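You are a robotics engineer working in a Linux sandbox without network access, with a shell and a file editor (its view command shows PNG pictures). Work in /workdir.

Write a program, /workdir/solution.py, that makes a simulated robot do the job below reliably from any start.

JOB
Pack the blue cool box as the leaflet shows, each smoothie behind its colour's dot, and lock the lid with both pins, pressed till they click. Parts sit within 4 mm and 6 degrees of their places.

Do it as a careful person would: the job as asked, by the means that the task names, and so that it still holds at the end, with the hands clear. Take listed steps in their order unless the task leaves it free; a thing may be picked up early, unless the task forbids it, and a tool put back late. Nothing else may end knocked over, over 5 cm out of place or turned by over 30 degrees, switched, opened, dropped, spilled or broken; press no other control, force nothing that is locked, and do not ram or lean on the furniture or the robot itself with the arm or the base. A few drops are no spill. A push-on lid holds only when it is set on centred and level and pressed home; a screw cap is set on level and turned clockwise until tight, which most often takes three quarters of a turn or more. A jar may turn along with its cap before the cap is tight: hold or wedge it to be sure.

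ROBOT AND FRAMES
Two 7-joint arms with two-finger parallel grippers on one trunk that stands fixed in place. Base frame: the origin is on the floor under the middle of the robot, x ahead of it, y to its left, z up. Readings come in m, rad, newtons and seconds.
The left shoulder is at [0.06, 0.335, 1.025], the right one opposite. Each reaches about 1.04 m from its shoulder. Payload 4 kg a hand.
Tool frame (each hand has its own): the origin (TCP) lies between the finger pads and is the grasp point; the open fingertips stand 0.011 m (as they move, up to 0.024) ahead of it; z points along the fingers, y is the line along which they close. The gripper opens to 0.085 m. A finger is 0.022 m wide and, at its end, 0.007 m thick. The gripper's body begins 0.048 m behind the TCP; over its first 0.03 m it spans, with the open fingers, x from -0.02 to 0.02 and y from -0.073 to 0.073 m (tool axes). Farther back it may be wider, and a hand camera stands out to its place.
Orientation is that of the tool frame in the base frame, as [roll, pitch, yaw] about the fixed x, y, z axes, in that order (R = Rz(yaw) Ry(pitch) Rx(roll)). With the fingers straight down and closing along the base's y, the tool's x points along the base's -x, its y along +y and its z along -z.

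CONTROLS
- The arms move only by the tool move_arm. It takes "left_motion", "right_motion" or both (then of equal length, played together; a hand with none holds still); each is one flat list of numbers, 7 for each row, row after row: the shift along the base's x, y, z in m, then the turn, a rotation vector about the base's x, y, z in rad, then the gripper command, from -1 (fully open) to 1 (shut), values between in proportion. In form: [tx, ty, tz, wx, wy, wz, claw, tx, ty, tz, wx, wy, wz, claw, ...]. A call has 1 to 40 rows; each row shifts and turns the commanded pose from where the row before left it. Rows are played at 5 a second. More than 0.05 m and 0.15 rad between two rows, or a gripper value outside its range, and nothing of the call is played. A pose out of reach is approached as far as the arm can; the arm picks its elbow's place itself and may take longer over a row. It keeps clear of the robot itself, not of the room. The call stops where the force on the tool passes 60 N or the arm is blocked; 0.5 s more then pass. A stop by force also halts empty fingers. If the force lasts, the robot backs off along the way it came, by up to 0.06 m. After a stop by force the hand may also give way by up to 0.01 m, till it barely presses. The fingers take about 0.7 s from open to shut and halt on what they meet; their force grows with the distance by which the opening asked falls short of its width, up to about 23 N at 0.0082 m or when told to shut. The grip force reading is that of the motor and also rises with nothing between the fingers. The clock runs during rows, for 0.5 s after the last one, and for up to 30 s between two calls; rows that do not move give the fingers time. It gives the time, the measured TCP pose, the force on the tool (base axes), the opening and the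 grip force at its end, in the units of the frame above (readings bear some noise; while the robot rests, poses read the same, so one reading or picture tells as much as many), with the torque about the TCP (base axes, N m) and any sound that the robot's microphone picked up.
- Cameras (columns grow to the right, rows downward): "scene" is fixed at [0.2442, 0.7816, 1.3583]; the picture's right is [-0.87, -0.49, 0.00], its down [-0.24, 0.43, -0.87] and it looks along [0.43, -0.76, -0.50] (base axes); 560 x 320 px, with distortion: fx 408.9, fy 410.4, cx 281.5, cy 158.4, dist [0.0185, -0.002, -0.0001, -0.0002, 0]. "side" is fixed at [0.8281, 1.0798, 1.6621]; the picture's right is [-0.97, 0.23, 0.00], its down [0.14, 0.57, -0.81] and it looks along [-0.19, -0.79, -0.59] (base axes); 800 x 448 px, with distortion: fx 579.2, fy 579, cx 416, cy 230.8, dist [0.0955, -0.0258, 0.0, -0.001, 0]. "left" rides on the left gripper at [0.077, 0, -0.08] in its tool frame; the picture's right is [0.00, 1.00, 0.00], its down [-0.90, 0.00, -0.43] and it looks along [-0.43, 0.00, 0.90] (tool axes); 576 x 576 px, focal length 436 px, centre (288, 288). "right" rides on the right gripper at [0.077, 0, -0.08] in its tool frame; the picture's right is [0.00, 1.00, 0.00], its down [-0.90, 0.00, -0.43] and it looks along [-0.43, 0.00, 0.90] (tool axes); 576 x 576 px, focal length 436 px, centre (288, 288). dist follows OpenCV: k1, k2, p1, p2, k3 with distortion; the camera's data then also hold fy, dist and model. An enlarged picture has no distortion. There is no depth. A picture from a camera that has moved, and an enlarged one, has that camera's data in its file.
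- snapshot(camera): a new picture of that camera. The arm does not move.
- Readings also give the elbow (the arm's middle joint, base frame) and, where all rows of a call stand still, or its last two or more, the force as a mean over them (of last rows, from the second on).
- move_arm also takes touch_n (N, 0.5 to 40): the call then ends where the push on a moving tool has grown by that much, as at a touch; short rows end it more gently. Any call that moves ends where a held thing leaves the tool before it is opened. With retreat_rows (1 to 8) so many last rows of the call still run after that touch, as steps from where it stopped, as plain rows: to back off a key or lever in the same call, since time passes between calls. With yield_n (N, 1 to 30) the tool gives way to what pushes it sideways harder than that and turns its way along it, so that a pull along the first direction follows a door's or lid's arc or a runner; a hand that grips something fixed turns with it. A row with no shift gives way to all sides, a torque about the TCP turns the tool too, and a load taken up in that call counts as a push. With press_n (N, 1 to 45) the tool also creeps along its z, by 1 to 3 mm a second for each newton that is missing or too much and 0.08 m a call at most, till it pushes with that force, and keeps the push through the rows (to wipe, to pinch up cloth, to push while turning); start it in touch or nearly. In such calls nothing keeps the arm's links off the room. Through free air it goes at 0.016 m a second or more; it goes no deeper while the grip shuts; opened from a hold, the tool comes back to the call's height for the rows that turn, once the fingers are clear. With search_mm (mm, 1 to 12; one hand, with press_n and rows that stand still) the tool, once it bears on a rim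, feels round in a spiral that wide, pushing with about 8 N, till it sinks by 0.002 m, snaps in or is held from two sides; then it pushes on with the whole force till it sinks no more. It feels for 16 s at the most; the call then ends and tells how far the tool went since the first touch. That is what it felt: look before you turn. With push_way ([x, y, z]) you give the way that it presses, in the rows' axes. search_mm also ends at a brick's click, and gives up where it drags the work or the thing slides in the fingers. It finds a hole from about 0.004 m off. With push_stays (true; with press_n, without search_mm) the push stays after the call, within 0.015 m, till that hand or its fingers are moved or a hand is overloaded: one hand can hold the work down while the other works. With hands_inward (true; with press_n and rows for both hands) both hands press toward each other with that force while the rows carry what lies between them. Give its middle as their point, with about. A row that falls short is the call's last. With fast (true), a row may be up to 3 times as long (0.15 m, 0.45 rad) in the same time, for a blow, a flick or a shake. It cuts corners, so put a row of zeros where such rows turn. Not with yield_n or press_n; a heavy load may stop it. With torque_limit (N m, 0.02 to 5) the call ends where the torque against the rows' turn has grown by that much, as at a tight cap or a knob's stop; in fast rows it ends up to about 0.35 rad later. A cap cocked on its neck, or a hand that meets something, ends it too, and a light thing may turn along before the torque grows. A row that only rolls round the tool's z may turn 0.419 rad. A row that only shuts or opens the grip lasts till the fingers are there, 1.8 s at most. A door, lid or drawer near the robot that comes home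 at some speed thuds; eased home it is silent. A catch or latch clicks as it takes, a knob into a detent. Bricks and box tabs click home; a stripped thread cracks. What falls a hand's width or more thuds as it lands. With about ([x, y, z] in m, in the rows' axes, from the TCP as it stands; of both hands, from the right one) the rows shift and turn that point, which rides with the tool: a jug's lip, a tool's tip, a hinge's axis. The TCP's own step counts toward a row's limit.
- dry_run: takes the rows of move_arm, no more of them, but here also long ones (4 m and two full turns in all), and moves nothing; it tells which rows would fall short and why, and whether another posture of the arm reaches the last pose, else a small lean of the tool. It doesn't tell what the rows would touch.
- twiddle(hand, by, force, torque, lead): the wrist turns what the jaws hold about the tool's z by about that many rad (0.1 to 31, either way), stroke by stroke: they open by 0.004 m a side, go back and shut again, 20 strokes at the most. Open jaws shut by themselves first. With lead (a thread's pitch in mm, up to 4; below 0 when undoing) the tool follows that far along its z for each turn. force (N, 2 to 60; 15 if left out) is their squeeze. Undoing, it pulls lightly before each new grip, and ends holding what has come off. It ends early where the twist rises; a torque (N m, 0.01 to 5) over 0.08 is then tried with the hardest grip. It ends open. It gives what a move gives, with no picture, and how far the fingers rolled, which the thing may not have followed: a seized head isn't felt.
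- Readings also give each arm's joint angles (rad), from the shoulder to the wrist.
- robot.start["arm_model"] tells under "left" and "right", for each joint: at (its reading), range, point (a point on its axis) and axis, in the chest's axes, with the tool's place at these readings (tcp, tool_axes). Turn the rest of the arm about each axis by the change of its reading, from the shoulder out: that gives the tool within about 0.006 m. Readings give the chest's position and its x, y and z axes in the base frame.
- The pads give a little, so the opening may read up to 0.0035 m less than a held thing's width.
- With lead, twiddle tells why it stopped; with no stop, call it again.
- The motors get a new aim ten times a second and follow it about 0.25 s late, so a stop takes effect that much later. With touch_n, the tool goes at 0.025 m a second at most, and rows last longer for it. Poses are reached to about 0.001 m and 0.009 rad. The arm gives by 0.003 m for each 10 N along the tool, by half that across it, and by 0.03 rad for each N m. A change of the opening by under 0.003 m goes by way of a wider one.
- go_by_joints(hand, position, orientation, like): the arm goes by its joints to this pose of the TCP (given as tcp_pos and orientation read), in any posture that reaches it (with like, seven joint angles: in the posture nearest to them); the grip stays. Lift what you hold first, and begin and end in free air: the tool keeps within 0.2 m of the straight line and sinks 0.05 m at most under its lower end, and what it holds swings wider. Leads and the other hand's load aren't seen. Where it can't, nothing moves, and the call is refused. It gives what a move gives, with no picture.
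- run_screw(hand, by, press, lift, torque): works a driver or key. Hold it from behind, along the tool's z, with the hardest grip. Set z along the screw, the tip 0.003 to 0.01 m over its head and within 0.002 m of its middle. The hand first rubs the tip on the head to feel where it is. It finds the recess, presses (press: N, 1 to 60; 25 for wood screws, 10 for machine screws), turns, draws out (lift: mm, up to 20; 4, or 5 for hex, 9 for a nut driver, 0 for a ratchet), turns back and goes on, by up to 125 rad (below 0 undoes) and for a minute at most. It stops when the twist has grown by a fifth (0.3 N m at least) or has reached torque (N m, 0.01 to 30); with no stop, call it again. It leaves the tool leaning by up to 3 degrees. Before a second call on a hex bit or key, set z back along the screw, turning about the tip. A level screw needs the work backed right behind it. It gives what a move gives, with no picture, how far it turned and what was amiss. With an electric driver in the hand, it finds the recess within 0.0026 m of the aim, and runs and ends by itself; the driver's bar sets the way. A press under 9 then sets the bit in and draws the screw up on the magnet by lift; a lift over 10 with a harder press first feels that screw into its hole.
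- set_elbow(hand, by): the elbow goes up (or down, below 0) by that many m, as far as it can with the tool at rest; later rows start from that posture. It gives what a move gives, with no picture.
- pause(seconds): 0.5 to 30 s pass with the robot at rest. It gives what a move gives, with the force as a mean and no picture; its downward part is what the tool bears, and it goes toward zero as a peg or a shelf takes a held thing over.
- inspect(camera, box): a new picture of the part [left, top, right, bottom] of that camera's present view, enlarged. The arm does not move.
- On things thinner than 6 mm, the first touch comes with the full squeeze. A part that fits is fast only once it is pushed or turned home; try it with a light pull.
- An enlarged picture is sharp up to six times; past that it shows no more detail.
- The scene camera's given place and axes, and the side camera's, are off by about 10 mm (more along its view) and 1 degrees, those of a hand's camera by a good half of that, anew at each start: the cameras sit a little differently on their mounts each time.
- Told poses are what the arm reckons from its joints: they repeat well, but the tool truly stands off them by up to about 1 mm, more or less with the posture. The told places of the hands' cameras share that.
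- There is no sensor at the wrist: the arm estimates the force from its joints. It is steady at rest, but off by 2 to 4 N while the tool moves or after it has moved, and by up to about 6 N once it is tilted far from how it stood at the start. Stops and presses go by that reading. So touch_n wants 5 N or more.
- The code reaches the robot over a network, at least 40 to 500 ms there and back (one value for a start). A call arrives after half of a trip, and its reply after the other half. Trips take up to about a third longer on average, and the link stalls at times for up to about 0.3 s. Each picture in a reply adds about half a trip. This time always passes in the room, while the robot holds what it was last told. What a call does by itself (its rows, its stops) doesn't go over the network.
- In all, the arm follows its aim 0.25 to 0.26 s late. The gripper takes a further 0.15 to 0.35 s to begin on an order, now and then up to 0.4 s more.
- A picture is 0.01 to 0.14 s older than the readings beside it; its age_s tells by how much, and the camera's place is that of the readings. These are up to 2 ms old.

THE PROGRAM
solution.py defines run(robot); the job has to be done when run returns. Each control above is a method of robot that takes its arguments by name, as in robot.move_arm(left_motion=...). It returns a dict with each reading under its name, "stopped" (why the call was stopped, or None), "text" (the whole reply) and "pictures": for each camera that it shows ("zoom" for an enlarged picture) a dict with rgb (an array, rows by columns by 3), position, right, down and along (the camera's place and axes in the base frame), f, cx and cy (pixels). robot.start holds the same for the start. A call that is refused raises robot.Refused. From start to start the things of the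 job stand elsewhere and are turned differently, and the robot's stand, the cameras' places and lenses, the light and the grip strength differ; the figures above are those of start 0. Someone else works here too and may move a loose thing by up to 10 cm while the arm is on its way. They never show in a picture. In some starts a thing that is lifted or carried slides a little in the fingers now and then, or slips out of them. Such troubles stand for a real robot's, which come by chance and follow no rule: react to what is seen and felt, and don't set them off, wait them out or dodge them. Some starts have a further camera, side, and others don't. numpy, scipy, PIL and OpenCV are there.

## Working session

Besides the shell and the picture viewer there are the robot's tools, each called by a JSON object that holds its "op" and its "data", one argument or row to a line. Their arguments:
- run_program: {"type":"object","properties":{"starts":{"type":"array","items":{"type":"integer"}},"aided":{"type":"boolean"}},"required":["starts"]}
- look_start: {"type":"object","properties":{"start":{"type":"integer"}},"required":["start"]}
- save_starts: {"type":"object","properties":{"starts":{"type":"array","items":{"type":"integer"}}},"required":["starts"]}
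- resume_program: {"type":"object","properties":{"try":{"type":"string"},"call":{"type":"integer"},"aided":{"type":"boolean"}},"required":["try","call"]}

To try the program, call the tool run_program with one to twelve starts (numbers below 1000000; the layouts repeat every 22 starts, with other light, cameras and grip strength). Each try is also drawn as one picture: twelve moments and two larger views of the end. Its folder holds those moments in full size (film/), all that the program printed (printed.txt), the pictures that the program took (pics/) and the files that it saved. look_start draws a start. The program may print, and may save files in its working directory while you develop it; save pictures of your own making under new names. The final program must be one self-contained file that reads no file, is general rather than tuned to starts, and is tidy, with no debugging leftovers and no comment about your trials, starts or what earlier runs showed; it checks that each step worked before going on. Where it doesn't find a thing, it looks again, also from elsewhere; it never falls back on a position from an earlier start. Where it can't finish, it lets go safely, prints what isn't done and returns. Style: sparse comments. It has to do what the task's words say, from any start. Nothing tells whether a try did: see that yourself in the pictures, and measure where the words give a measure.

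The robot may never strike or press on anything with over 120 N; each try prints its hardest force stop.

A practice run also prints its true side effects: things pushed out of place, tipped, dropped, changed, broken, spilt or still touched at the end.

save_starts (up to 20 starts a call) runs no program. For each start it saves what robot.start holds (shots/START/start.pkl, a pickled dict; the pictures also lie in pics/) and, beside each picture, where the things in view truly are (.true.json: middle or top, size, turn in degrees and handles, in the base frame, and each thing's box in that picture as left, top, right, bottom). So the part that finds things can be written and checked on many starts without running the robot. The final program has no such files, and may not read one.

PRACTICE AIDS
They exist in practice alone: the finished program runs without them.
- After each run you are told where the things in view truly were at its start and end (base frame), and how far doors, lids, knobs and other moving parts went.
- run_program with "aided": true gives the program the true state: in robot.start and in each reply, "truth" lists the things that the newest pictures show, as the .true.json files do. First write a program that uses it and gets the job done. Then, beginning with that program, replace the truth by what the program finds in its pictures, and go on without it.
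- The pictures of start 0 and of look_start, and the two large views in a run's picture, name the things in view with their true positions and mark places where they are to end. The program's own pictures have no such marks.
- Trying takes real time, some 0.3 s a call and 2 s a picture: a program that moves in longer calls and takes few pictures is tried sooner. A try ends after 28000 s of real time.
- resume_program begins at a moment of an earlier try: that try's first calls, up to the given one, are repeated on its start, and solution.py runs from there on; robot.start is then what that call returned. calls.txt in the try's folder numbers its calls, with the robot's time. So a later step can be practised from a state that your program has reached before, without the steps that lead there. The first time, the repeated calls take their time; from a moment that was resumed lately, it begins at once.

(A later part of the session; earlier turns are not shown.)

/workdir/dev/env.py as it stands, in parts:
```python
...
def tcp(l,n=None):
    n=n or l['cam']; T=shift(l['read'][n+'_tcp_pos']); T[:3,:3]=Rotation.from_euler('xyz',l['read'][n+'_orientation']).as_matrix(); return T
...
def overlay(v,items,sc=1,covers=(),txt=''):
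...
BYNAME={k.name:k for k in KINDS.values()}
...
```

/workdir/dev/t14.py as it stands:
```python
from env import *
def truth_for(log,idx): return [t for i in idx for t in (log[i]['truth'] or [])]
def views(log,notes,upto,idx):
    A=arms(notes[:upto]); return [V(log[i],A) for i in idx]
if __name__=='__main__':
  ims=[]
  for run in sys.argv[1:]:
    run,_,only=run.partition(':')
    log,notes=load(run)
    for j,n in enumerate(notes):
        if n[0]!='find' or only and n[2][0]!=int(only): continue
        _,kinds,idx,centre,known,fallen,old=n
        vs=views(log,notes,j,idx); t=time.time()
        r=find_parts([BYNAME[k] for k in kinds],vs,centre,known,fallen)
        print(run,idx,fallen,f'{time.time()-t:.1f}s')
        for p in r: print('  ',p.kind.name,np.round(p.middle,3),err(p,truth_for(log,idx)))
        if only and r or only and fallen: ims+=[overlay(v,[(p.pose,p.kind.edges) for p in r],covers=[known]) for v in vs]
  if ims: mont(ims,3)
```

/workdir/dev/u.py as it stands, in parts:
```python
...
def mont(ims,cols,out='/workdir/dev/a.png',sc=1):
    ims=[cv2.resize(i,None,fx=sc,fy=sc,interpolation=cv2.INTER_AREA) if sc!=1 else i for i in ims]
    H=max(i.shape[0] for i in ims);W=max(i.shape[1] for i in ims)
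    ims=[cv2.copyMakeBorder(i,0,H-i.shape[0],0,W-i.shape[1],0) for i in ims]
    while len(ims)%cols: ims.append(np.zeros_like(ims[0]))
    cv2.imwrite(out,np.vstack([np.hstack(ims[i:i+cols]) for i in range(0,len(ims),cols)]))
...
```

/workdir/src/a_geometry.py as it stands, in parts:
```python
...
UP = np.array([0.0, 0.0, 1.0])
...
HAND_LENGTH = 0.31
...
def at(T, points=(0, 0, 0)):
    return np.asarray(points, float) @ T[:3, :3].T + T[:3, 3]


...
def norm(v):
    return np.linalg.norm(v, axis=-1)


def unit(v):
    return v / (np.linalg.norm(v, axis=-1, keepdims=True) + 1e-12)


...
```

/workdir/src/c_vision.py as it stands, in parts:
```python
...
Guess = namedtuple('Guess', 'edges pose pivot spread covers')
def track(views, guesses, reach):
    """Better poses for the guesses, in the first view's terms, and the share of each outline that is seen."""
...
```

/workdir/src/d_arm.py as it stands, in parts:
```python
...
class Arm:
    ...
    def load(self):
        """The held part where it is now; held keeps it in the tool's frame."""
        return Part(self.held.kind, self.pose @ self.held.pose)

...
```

```bash
cd /workdir && grep -h DRY runs/011_start*/printed.txt | grep -v set_up | sed -E 's/ *#[0-9]+ DRY //; s/row [0-9, ]+ \(/(/; s/\(1 is at the shoulder\)//; s/hand would fall short//' | cut -c1-170 | awk '{k=$0; gsub(/[0-9]+\.[0-9]+/,"",k); gsub(/row [0-9]+/,"",k); c[k]++; e[k]=$0} END{for(k in c) print c[k], e[k]}' | sort -rn | head -14; echo; grep -A32 -m1 'slipped' runs/011_start1/printed.txt | grep -v -e pic -e ' t [0-9]' | cut -c1-200 | sed 's/  */ /g'; grep -A60 -m1 'slipped' runs/011_start1/printed.txt | grep -e draw_nearer -e ===== | cut -c1-220 | sed 's/  */ /g'|head -9; grep  -e '=====.*short' runs/011_start8/printed.txt | cut -c1-220 | sed 's/  */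 /g'
```

```text
41 insert/carry right : (row 15: joint 6, 7 at its end ; short by 0.017 m and 0.0 rad; another posture of the arm reaches the last pose)
37 is_seated right : (row 3: joint 7 at its end ; short by 0.018 m and 0.314 rad; another posture of the arm reaches the last pose)
24 insert/carry right : (row 18: joint 7 at its end ; short by 0.01 m and 0.0 rad; another posture of the arm reaches the last pose)
17 is_seated left : (row 8: joint 5, 7 at its end ; short by 0.003 m and 0.07 rad; another posture of the arm reaches the last pose)
16 is_seated right : (row 3: joint 6, 7 at its end ; short by 0.01 m and 0.175 rad; another posture of the arm reaches the last pose)
12 take/reach_for right : (row 7: joint 5, 7 at its end ; short by 0.022 m and 0.035 rad; another posture of the arm reaches the last pose)
8 choose/find/survey right : (row 22: joint 5, 7 at its end ; short by 0.004 m and 0.175 rad; another posture of the arm reaches the last pose)
7 insert/carry left : (row 24: joint 7 at its end ; short by 0.011 m and 0.087 rad; another posture of the arm reaches the last pose)
7 insert/carry left : (row 12: joint 6, 7 at its end ; short by 0.007 m and 0.035 rad; another posture of the arm reaches the last pose)
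5 take/reach_for left : (row 8: joint 7 at its end ; short by 0.014 m and 0.105 rad; another posture of the arm reaches the last pose)
5 insert/carry right : (row 11: joint 5, 7 at its end ; short by 0.028 m and 0.07 rad; another posture of the arm reaches the last pose)
3 insert/carry left : (row 13: joint 5, 7 at its end ; short by 0.006 m and 0.035 rad; another posture of the arm reaches the last pose)
3 draw_nearer/reach_for left : (row 7: joint 7 at its end ; short by 0.004 m and 0.017 rad; another posture of the arm reaches the last pose)
3 choose/find/survey right : (row 2: the arm can't take that pose from this posture; short by 0.031 m and 0.122 rad; another posture of the arm reaches the last pose)

the ice pack slipped out of the left hand; looking again.
 TRACK find_box/follow_box [37] share 0.97 moved [ 0.4 -0.9 0.9] [0. 0. 0.2] box [ 0.5875 -0.0204 0.7396]
 TRACK is_seated [38, 39, 40] share 0.02 moved [-0.2 -1.5 0.2] [ 0.1 -0. -0. ] ice pack [ 0.59 -0.114 0.803] tilt 0.1 yaw 90.4 | err [ 6.6 -267.4 30.6] true tilt 90 yaw -15.0
SEATED ice pack False
FIND [41, 42, 43, 44] upright 5.1s
 FOUND ice pack [0.647 0.341 0.798] tilt 0.0 yaw 176.1 | err [-1.7 0.9 -1.3] true tilt 0 yaw -4.0
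 FOUND lid [0.774 0.264 0.771] tilt 0.0 yaw 176.1 | err [-1.7 1.2 -1.3] true tilt 0 yaw -94.0
FIND [41, 42, 43, 44] fallen 16.0s
 FOUND ice pack [0.582 0.154 0.771] tilt 89.9 yaw 179.5 | err [-0.9 1.2 -0.7] true tilt 90 yaw -15.0
===== left ice pack [0.647 0.341 0.798] tilt 0.0 yaw 176.1 | err [-1.7 0.9 -1.3] true tilt 0 yaw -4.0 grip [ 6. -0. 117.] [-0.1 0. -0.99] (0.016, 0.03, 0.12) False
===== left ice pack [0.647 0.341 0.798] tilt 0.0 yaw 176.1 | err [-1.7 0.9 -1.3] true tilt 0 yaw -4.0 grip [ 6. -0. 117.] [-0.1 0. -0.99] (0.016, 0.03, 0.12) False
===== left short divider [0.594 0.239 0.785] tilt 3.2 yaw 0.9 | err [ 1. 0.3 -0.5] true tilt 3 yaw -89.0 grip [ 0. 0. 79.] [-0. -0. -1.] (0.003, 0.016, 0.0) False
===== left short divider [0.592 0.377 0.783] tilt 3.2 yaw 0.7 | err [ 1.2 1.9 -1.6] true tilt 3 yaw -89.0 grip [-0. 0. 79.] [ 0. -0. -1.] (0.003, 0.016, 0.0) False
===== left short divider [0.596 0.244 0.783] tilt 6.9 yaw 0.9 | err [ 0.8 0.5 -1.8] true tilt 7 yaw -89.0 grip [-3. -0. 79.] [ 0.17 0. -0.98] (0.003, 0.016, 0.0) True
===== left short divider [0.596 0.243 0.783] tilt 6.9 yaw 0.8 | err [ 0.7 0.4 -2. ] true tilt 7 yaw -89.0 grip [-3. -0. 79.] [ 0.17 0. -0.98] (0.003, 0.016, 0.0) True
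===== left short divider [0.596 0.243 0.783] tilt 6.8 yaw 0.9 | err [ 0.6 0.3 -2.2] true tilt 7 yaw -89.0 grip [-3. -0. 79.] [ 0.17 0. -0.98] (0.003, 0.016, 0.0) True
===== left short divider [0.596 0.243 0.783] tilt 6.8 yaw 1.0 | err [ 0.7 0.3 -1.8] true tilt 7 yaw -89.0 grip [-3. -0. 79.] [ 0.17 0. -0.98] (0.003, 0.016, 0.0) True
===== left short divider [0.596 0.243 0.783] tilt 6.9 yaw 0.8 | err [ 0.7 0.5 -2. ] true tilt 7 yaw -89.0 grip [-3. -0. 79.] [ 0.17 0. -0.98] (0.003, 0.016, 0.0) True
===== left short divider [0.595 0.244 0.785] tilt 6.8 yaw 0.8 | err [ 0.2 1. -0.3] true tilt 7 yaw -89.0 grip [ 0. 22. 79.] [-0. -0. -1.] (0.003, 0.016, 0.22) False
```

```bash
cd /workdir && grep -e '=====.*ice' runs/011_start1/printed.txt | cut -c1-220 | sed 's/  */ /g' | sed -n '4,7p'; grep -m8 'draw_nearer' runs/011_start1/printed.txt | cut -c1-200; cd dev; python3 t14.py 011_start1:41 >/dev/null; python3 -c "
from u import *
im=cv2.imread('a.png'); cv2.imwrite('a.png',im[576:1152])"
```

```text
===== left ice pack [0.582 0.154 0.771] tilt 89.7 yaw 179.6 | err [-0.7 1.1 -1.2] true tilt 90 yaw -16.0 grip [-16. -3. 103.] [ 0.98 0.17 -0. ] (0.016, 0.03, 1.0) True
===== left ice pack [0.582 0.154 0.771] tilt 89.8 yaw 179.5 | err [-0.7 1.2 -0.8] true tilt 90 yaw -16.0 grip [-16. -3. 103.] [ 0.98 0.17 -0. ] (0.016, 0.03, 1.0) True
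===== left ice pack [0.582 0.154 0.771] tilt 89.7 yaw 179.6 | err [-0.8 1.1 -0.8] true tilt 90 yaw -16.0 grip [-16. -3. 103.] [ 0.98 0.17 -0. ] (0.016, 0.03, 1.0) True
===== left ice pack [0.582 0.154 0.771] tilt 89.7 yaw 179.6 | err [-0.9 1.1 -1. ] true tilt 90 yaw -16.0 grip [-16. -3. 103.] [ 0.98 0.17 -0. ] (0.016, 0.03, 1.0) True
   #215 l draw_nearer/reach_for t 377.4 [0.5309, 0.1679, 0.8463] [2.964, 0.0, -0.005] F [-0.8, 2.2, 1.2] gap 0.0851  
   #216 pic51 left draw_nearer/reach_for
 TRACK draw_nearer/reach_for [51] share 0.73 moved [-0.8  0.7  0. ] [-0. -0. -0.] ice pack [0.583 0.153 0.771] tilt 89.9 yaw 179.5 | err [-0.1  0.5 -0.7] true tilt 90 yaw -16.0
   #217 l draw_nearer/reach_for t 379.7 [0.531, 0.1684, 0.8467] [2.966, -0.002, -0.005] F [0.3, 1.4, 0.2] gap 0.0304  
   #218 l draw_nearer/reach_for t 381.1 [0.5311, 0.1622, 0.8147] [2.965, 0.007, -0.014] F [-1.7, 1.7, 2.3] gap 0.0304  
   #219 l draw_nearer/reach_for t 383.0 [0.5309, 0.156, 0.788] [2.964, 0.0, -0.003] F [-0.6, 1.7, 2.4] gap 0.0304 {'touch_n': 8} 
   #220 l draw_nearer t 384.5 [0.531, 0.1562, 0.7882] [2.964, -0.002, -0.003] F [-0.9, 0.8, 2.7] gap 0.0231  
   #221 l draw_nearer t 385.5 [0.5309, 0.1562, 0.7882] [2.964, -0.002, -0.003] F [-0.9, 1.0, 2.7] gap 0.0231 {'touch_n': 20} 
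```

View /workdir/dev/a.png

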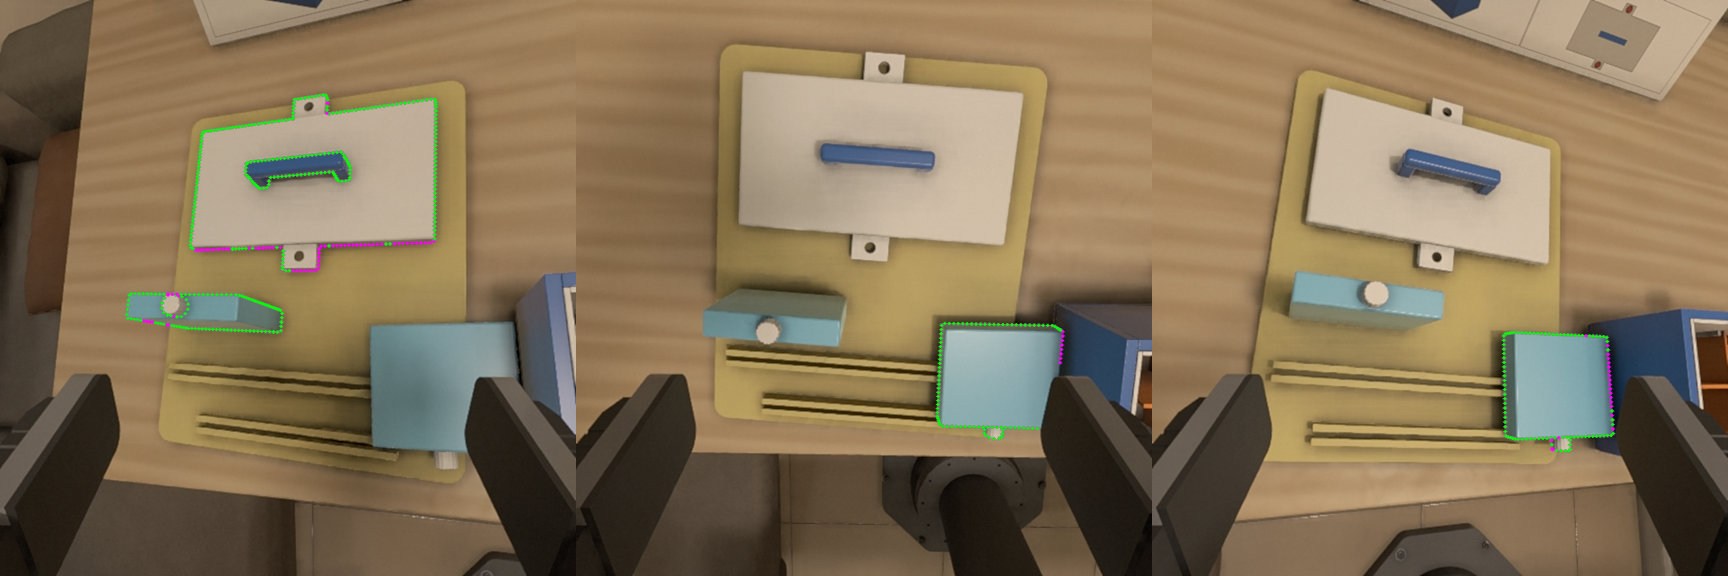

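```bash
cd /workdir/dev && cat > t15.py <<'E'
from env import *
st=pickle.load(open(glob.glob('../shots/0/start.pkl')[0],'rb'))
m=st['arm_model']['left']; print(m.keys() if isinstance(m,dict) else m)
J=m['joints'] if 'joints' in m else None
print([(j['range'],j['point']) for j in J] if J else m)
def wrist(T,S):
    w=at(T,[0,0,-HAND_LENGTH])-S; d=norm(w); a=w/d
    along=(.4208**2-.3143**2+d*d)/(2*d)
    hinge=unit(np.cross(UP,a)); e=a*along+np.cross(a,hinge)*np.sqrt(max(.4208**2-along**2,0))
    f=unit(w-e); R=np.array([np.cross(hinge,f),hinge,f])@T[:3,:3]
    return np.array([-np.arctan2(R[1,2],R[0,2]),np.arccos(R[2,2]),np.arctan2(R[2,1],R[2,0])]),e+S
for run in('011_start3',):
  log,_=load(run)
  for i,l in enumerate(log[:70]):
    n=l['cam']; S=np.array([.06,.33 if n=='left' else -.33,1.025]); j,e=wrist(tcp(l),S)
    if i<22 or i%4==0: print(i,n[0],l['tag'][-10:],np.round(j,2),np.round(l['read'][n+'_joint angles'][4:],2),np.round(e-l['read'][n+'_elbow'],2))
E
python3 t15.py
```

```text
dict_keys(['at', 'range', 'point', 'axis', 'slides', 'tcp', 'tool_axes'])
{'at': [0.06615, 0.31521, -0.54489, 1.46485, 0.16336, 1.40674, 2.52689], 'range': [[-3.05433, 3.05433], [-2.19911, 2.19911], [-3.05433, 3.05433], [0.03491, 2.53073], [-3.05433, 3.05433], [-2.04204, 2.04204], [-3.05433, 3.05433]], 'point': [[0.06, 0.33, -0.1284], [0.0604, 0.3354, 0.0], [0.1259, 0.3374, 0.2], [0.1874, 0.3279, 0.4011], [0.3518, 0.2039, 0.3681], [0.437, 0.1434, 0.3508], [0.4369, 0.1432, 0.1833]], 'axis': [[0.0, 0.0, -1.0], [0.066, 0.9978, 0.0], [0.3093, -0.0205, 0.9507], [0.5482, 0.8208, -0.1607], [0.8054, -0.5698, -0.1632], [0.5775, 0.8164, -0.0002], [0.0, -0.0003, -1.0]], 'slides': [False, False, False, False, False, False, False], 'tcp': [0.4369, 0.1432, 0.0413], 'tool_axes': [[-1.0, 0.001, 0.0],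 [0.001, 1.0, -0.0003], [0.0, -0.0003, -1.0]]}
0 l t_sighting [-0.14  0.63  0.2 ] [ 0.13  0.63 -0.2 ] [-0.   -0.01 -0.  ]
1 l t_sighting [-0.02  0.63  1.25] [-0.22  0.64 -1.08] [0.01 0.02 0.  ]
2 l t_sighting [-0.18  0.66 -0.92] [0.44 0.7  0.75] [-0.02 -0.03  0.  ]
3 l /fetch_box [-0.26  0.82  0.6 ] [ 0.14  0.8  -0.52] [0.01 0.01 0.  ]
4 l /study_box [-0.37  0.94  0.95] [ 0.15  0.91 -0.79] [0.02 0.03 0.  ]
5 l /study_box [ 0.15  1.42 -1.07] [0.03 1.42 0.98] [-0.02 -0.03  0.  ]
6 l /study_box [-0.    1.56  2.13] [-0.3   1.58 -1.98] [0.02 0.03 0.01]
7 l _box/watch [0.48 1.15 1.99] [-0.39  1.11 -2.08] [-0.   -0.04  0.  ]
8 r /study_box [ 1.33  0.45 -1.8 ] [ 1.02  0.24 -1.55] [ 0.05 -0.05  0.01]
9 r /study_box [-0.16  1.39  1.14] [0.41 1.43 0.83] [-0.06  0.08  0.03]
10 r /study_box [-0.    1.5  -2.05] [-0.3   1.53 -1.88] [ 0.02 -0.04  0.01]
11 r _box/watch [-0.51  1.21 -1.85] [-0.42  1.16 -1.94] [0.   0.04 0.  ]
12 l dots/watch [0.48 1.15 1.99] [-0.39  1.11 -2.08] [-0.   -0.04  0.  ]
13 r dots/watch [-0.51  1.21 -1.85] [-0.42  1.16 -1.94] [0.   0.04 0.  ]
14 l ind/survey [-0.03  1.26  0.11] [-0.26  1.28  0.06] [0.   0.04 0.  ]
15 l ind/survey [ 0.87  0.64 -0.84] [-0.87  0.65  0.84] [ 0. -0.  0.]
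16 l ind/survey [-1.59  0.19  1.76] [-1.59  1.04  1.31] [-0.05  0.32  0.16]
17 l ind/survey [-0.84  0.85  1.  ] [-0.6   0.74  0.24] [0.08 0.22 0.11]
18 l /reach_for [ 0.01  1.19 -1.42] [0.26 1.21 1.23] [-0.01 -0.06  0.01]
19 l insert [-0.    1.51  0.62] [-0.    1.51 -0.62] [-0. -0. -0.]
20 r sert/watch [-0.51  1.21 -1.85] [-0.42  1.17 -1.94] [0.   0.04 0.  ]
21 l is_seated [0.04 0.72 0.6 ] [-0.02  0.72 -0.61] [-0.   -0.01  0.  ]
24 l /reach_for [-0.    1.17  1.5 ] [-0.31  1.2  -1.26] [-0.01  0.06  0.01]
28 l is_seated [-0.7   1.01  1.23] [ 0.42  0.9  -1.03] [0.04 0.03 0.01]
32 r sert/watch [-0.51  1.21 -1.85] [-0.42  1.17 -1.94] [0.   0.04 0.  ]
36 l /reach_for [-0.02  1.08  0.18] [-0.1   1.08 -0.09] [0.   0.02 0.  ]
40 r ated/watch [-0.51  1.21 -1.85] [-0.42  1.17 -1.94] [0.   0.03 0.  ]
44 l ind/survey [-0.85  0.85  1.01] [-0.89  0.9   0.47] [0.07 0.27 0.16]
48 l is_seated [-0.02  0.86  0.73] [-0.08  0.87 -0.66] [0.01 0.01 0.  ]
52 l insert [ 0.    1.44 -1.11] [0.14 1.45 1.03] [-0.02 -0.03  0.  ]
56 l is_seated [0.16 0.73 0.29] [-0.21  0.73 -0.26] [0. 0. 0.]
60 r ind/survey [ 0.86  0.75 -0.95] [ 0.35  0.56 -0.5 ] [ 0.04 -0.09  0.01]
64 l find_box [0.49 1.15 1.97] [-0.32  1.08 -2.14] [-0.   -0.06  0.  ]
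68 r ind/survey [ 0.88  0.75 -0.97] [ 2.84 -0.55 -3.06] [ 0.06 -0.18  0.06]
```

```bash
cd /workdir && f(){ grep -B$3 -m1 "$2" runs/011_start$1/printed.txt | grep -v ' pic' | sed 's/  */ /g' | cut -c1-230; echo; }; f 5 'fingers met' 8; f 5 'purple smoothie is not' 4; f 8 'box is not' 5; f 11 'box is not' 5; grep -h -B1 'SEATED' runs/011*/printed.txt | awk '/TRACK/{for(i=1;i<=NF;i++) if($i=="share") s=$(i+1)} /SEATED/{k=$2" "$NF; if(!(k in lo)||s<lo[k])lo[k]=s; if(s>hi[k])hi[k]=s} END{for(k in lo) print k,lo[k],hi[k]}' | sort | tr '\n' ';'; grep -h 'insert t' runs/011*/printed.txt | grep -c stopped;  grep -h 'insert t' runs/011*/printed.txt | grep -c search_mm
```

```text
 #550 l post t 892.2 [0.4197, 0.2186, 1.1243] [-3.14, 0.527, 2.183] F [1.6, 1.3, -1.1] gap 0.0849 
 #552 r take/reach_for t 897.4 [0.7412, -0.2654, 0.8574] [-3.135, -0.209, -0.028] F [0.1, 0.1, -0.3] gap 0.0849 
 TRACK take/reach_for [129] share 0.73 moved [-0. -1.3 0. ] [0. 0. 0.2] pin [ 0.759 -0.268 0.767] tilt 0.0 yaw 0.2 | err [0.6 0.2 0.5] true tilt 0 yaw -80.0
 #554 r take/reach_for t 899.5 [0.7412, -0.2655, 0.8574] [-3.133, -0.211, -0.028] F [0.1, -0.7, -0.4] gap 0.0339 
 #555 r take/reach_for t 900.5 [0.7436, -0.2657, 0.8471] [3.142, -0.211, -0.026] F [0.8, 2.2, -0.1] gap 0.0339 ['right hand out of reach, approached as far as the arm can: row 2 (row 2: joint 5, 7 at its end (1 is at the shoulder)
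 #556 r take/reach_for t 902.9 [0.7519, -0.2646, 0.8107] [3.129, -0.207, -0.024] F [0.0, -0.8, 1.8] gap 0.0339 {'touch_n': 8} ['right hand out of reach, approached as far as the arm can: row 9 (row 9: joint 5, 7 at its end (1 is a
 #557 r take/reach_for t 903.9 [0.7437, -0.2637, 0.8498] [3.129, -0.207, -0.023] F [-0.4, 0.2, -0.7] gap 0.0339 
the fingers met something at the pin; looking again.

 #370 r take/reach_for t 592.7 [0.6685, -0.3757, 0.9637] [3.11, -0.072, 0.826] F [0.3, 0.9, 0.6] gap 0.0852 
 #371 r take/reach_for t 594.9 [0.6836, -0.425, 0.9145] [-3.14, -0.002, 0.0] F [-0.1, 1.1, 0.2] gap 0.0852 
 TRACK take/reach_for [89] share 0.24 moved [-4.3 -0.2 0. ] [ 0. 0. -0.1] purple smoothie [ 0.681 -0.425 0.799] tilt 0.0 yaw -0.1 | err [-4.5 0.1 -0.2] true tilt 0 yaw -80.0
the purple smoothie is not where it was; looking again.

 #924 r insert t 1596.1 [0.6524, -0.0209, 0.9309] [3.136, -0.215, 0.003] F [0.7, -1.5, -2.0] gap 0.0181 
 TRACK insert/measure [199, 200] share 0.78 moved [ 0.8 -0.3 -0.8] [ 0. -0.2 -0. ] pin [ 0.655 -0.021 0.9 ] tilt 0.5 yaw 0.1 | err [ 1.2 -0.2 -1.2] true tilt 1 yaw -87.0
 TRACK insert/measure [199, 200] share 0.30 moved [ 1.8 -2. 0.2] [0. 0. 0.7] lid [ 0.584 -0.023 0.881] tilt 0.0 yaw 0.7 | err [-0.1 -1.7 0.2] true tilt 0 yaw 90.0
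the box is not where it was; looking again.

 #794 r insert t 1156.7 [0.6513, -0.0143, 0.9318] [-3.139, -0.19, 0.0] F [-1.2, -0.2, -0.8] gap 0.018 
 TRACK insert/measure [167, 168] share 0.89 moved [ 1.3 0.1 -1.7] [-0.1 -1.3 -0. ] pin [ 0.655 -0.014 0.902] tilt 2.0 yaw 0.0 | err [-0.2 -0. 0.8] true tilt 1 yaw -89.0
 TRACK insert/measure [167, 168] share 0.16 moved [ 1.5 -1. -0.3] [ 0. 0. -0.3] lid [ 0.586 -0.016 0.882] tilt 0.0 yaw -0.1 | err [-0.3 3.4 1. ] true tilt 0 yaw 90.0
the box is not where it was; looking again.

green False 0.00 ;green True 0.39 0.56;ice False 0.02 0.03;ice True 0.35 0.48;lid False 0.15 0.15;lid True 0.88 0.90;long True 0.35 0.47;pin False 0.00 ;pin True 0.77 0.84;purple False 0.00 ;purple True 0.40 0.50;short False 0.00 ;short True 0.46 0.59;yellow False 0.00 ;yellow True 0.52 0.65;61
0
```

```bash
cd /workdir/dev && cat > t16.py <<'E'
from t14 import *
# replay track notes: RUN:firstpic ...
ims=[]
for a in sys.argv[3:]:
    run,i=a.split(':'); log,notes=load(run)
    j,n=[(j,n) for j,n in enumerate(notes) if n[0]=='track' and n[2][0]==int(i)][-1]
    _,tag,idx,gs,reach,res=n
    E=[box_edges if g[0]=='box' else BYNAME[g[0]].edges for g in gs]
    for v,k in zip(views(log,notes,j,idx),idx): ims.append(overlay(v,[(r[0],e) for r,e in zip(res,E)],covers=gs[0][4],txt=f'{run} {k}'))
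mont(ims,int(sys.argv[1]),sc=float(sys.argv[2]))
E
python3 t16.py 3 .9 011_start5:89 011_start8:199 011_start11:167; grep -h 'insert t' ../runs/011*/printed.txt | grep  stopped | sed -E 's/.*gap ([0-9.]{5}).*(stopped in row [0-9]+).*/\1 \2/' | sort | uniq -c | tr '\n' ';'; grep -h RELEASE ../runs/011*/printed.txt | tr -d '[]' | awk '{if($2*$2+$3*$3>2.2||$4>3.5)printf "%s %s %s; ",$2,$3,$4}'
```

```text
      1    #276 r insert t 417.1 [0.56, 0.0347, 0.8607] [-3.14, -0.014, 0.0] F [0.5, 0.8, -0.3] gap 0.03 {'touch_n': 6} ["stopped in row 23 (right hand): the force on the tool changed by as much as was asked; the commanded pose now lies on the row's line, as far along as the tool got"];      1    #304 r insert t 457.0 [0.6116, 0.0335, 0.8607] [-3.14, -0.234, 0.531] F [0.5, 1.5, -0.2] gap 0.03 {'touch_n': 6} ["stopped in row 24 (right hand): the force on the tool changed by as much as was asked; the commanded pose now lies on the row's line, as far along as the tool got"];      1    #434 r insert t 798.2 [0.609, 0.0332, 0.8609] [-3.14, -0.222, 0.522] F [-0.2, -1.2, -0.2] gap 0.03 {'touch_n': 6} ["stopped in row 24 (right hand): the force on the tool changed by as much as was asked; the commanded pose now lies on the row's line, as far along as the tool got"];      1    #465 r insert t 859.0 [0.5599, -0.0197, 0.8605] [3.14, -0.012, 0.007] F [-0.1, -1.8, 0.5] gap 0.03 {'touch_n': 6} ["stopped in row 24 (right hand): the force on the tool changed by as much as was asked; the commanded pose now lies on the row's line, as far along as the tool got"];      1    #569 r insert t 836.8 [0.6114, -0.0184, 0.8603] [-3.138, -0.019, 0.006] F [-1.3, 0.1, -0.6] gap 0.03 {'touch_n': 6} ["stopped in row 24 (right hand): the force on the tool changed by as much as was asked; the commanded pose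 now lies on the row's line, as far along as the tool got"];      1    #576 r insert t 1047.0 [0.6136, -0.019, 0.8597] [3.142, -0.007, -0.003] F [-0.3, 0.3, -3.2] gap 0.03 {'touch_n': 6} ["stopped in row 23 (right hand): the force on the tool changed by as much as was asked; the commanded pose now lies on the row's line, as far along as the tool got"];      1    #596 r insert t 878.5 [0.5594, -0.0712, 0.8602] [-3.138, -0.014, 0.004] F [0.8, 0.5, 0.5] gap 0.03 {'touch_n': 6} ["stopped in row 23 (right hand): the force on the tool changed by as much as was asked; the commanded pose now lies on the row's line, as far along as the tool got"];      1    #603 r insert t 1092.2 [0.559, -0.072, 0.8584] [-3.141, -0.019, 0.0] F [0.0, -1.0, -1.8] gap 0.03 {'touch_n': 6} ["stopped in row 24 (right hand): the force on the tool changed by as much as was asked; the commanded pose now lies on the row's line, as far along as the tool got"];      1    #625 r insert t 921.6 [0.6099, -0.07, 0.86] [-3.14, -0.23, -0.515] F [-0.1, 1.2, 0.0] gap 0.03 {'touch_n': 6} ["stopped in row 24 (right hand): the force on the tool changed by as much as was asked; the commanded pose now lies on the row's line, as far along as the tool got"];      3 0.002 stopped in row 23;     11 0.002 stopped in row 24;      2 0.003 stopped in row 24;      1 0.013 stopped in row 3;      1 0.014 stopped in row 2;      1 0.015 stopped in row 23;      1 0.015 stopped in row 24;      1 0.016 stopped in row 23;      3 0.016 stopped in row 24;      1 0.017 stopped in row 4;      3 0.017 stopped in row 6;      3 0.018 stopped in row 4;      5 0.018 stopped in row 6;      2 0.029 stopped in row 23;     13 0.029 stopped in row 24;      1 0.030 stopped in row 24;8.6 -272.9 -4.7; 1.7 0.8 2.2; 43.1 -303.4 -4.5; 44.8 -305.6 -3.6; 45.1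 -304.1 -2.5; 44.1 -304.7 -2.6; 45.1 -303.6 -2.5; 0.5 1.6 4.4; 88.2 -300. -102.3; 93.6 -313.5 -101.3; 96.4 -314.4 -101.; 27.2 -254.4 -1.; 0.1 0.5 5.8; 1.6 -0.9 2.5; -0.6 0.1 6.4; 104.8 -316.1 -102.9; 106.2 -316.5 -102.9; 0.6 -1.6 0.3; 40.6 -274.9 -1.3; 41.2 -275.5 -3.; 74.9 -304. -5.5; 77.2 -303.7 -4.1; 76.4 -304.3 -3.4; 76.3 -304.3 -3.3; 75. -305. -3.8; 75.7 -305.7 -4.9; 76.4 -305.9 -3.6; 46.4 -298.4 -5.2; 50.3 -301.2 -4.7; 2.2 -0. 1.9; 0.4 0.7 4.3; 100.9 -305.5 -104.9; 104.4 -309.5 -102.5; 101.5 -314. -103.2; 1.9 -1.2 2.8; 
```

View /workdir/dev/a.png

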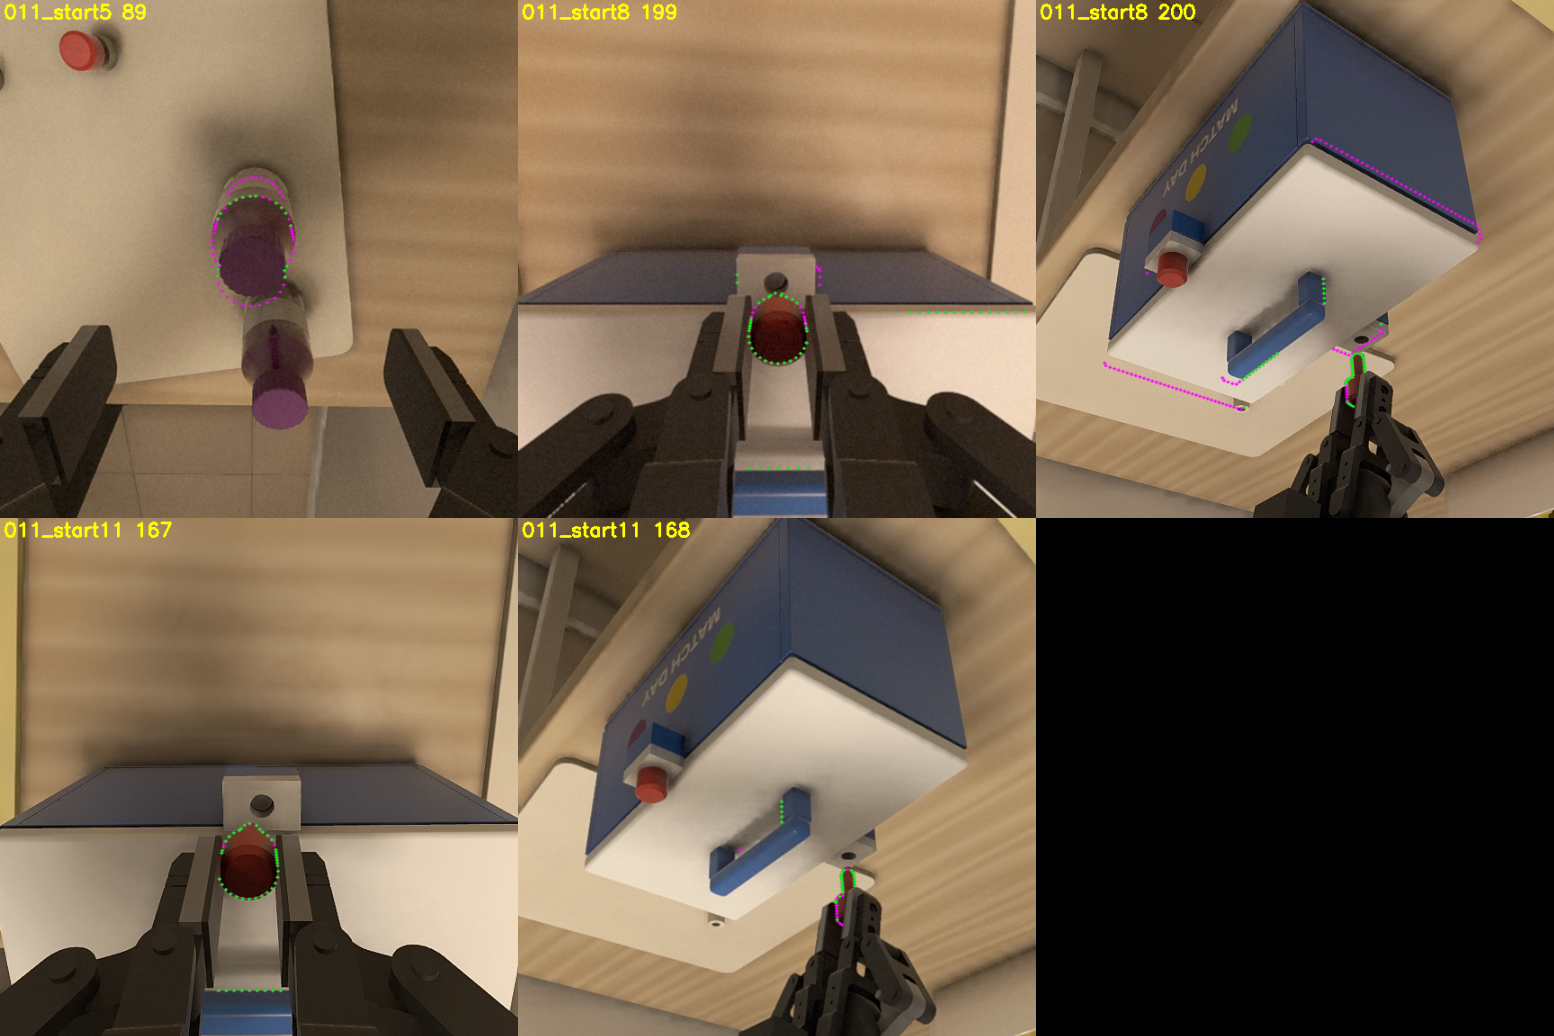

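```bash
cd /workdir/dev; cat > t17.py <<'E'
from t14 import *
ims=[]
for a in sys.argv[1:]:
    run,i=a.split(':'); log,notes=load(run)
    j,n=[(j,n) for j,n in enumerate(notes) if n[0]=='track' and n[2][0]==int(i)][-1]
    _,tag,idx,gs,reach,res=n
    G=[Guess(box_edges if g[0]=='box' else BYNAME[g[0]].edges,*g[1:]) for g in gs]
    print(np.round(G[-1].pose,4), np.linalg.det(G[-1].pose))
    vs=views(log,notes,j,idx); r=track(vs,G,reach); print([x[1] for x in r])
    for v,k in zip(vs,idx): ims.append(overlay(v,[(G[-1].pose,G[-1].edges)],txt=f'{run} {k}'))
mont(ims,4,sc=.7)
E
python3 t17.py 011_start8:199 011_start11:167
```

```text
[[ 0.9794  0.001   0.      0.5821]
 [-0.001   1.0257  0.     -0.0208]
 [ 0.      0.      1.      0.8574]
 [ 0.      0.      0.      1.    ]] 1.0046372481755894
[np.float64(0.7848101265822784), np.float64(0.3021978021978022)]
[[ 0.9526 -0.0034  0.      0.5841]
 [ 0.0034  0.9474  0.     -0.0145]
 [ 0.      0.      1.      0.8587]
 [ 0.      0.      0.      1.    ]] 0.902484295360892
[np.float64(0.8888888888888888), np.float64(0.16152019002375298)]
```

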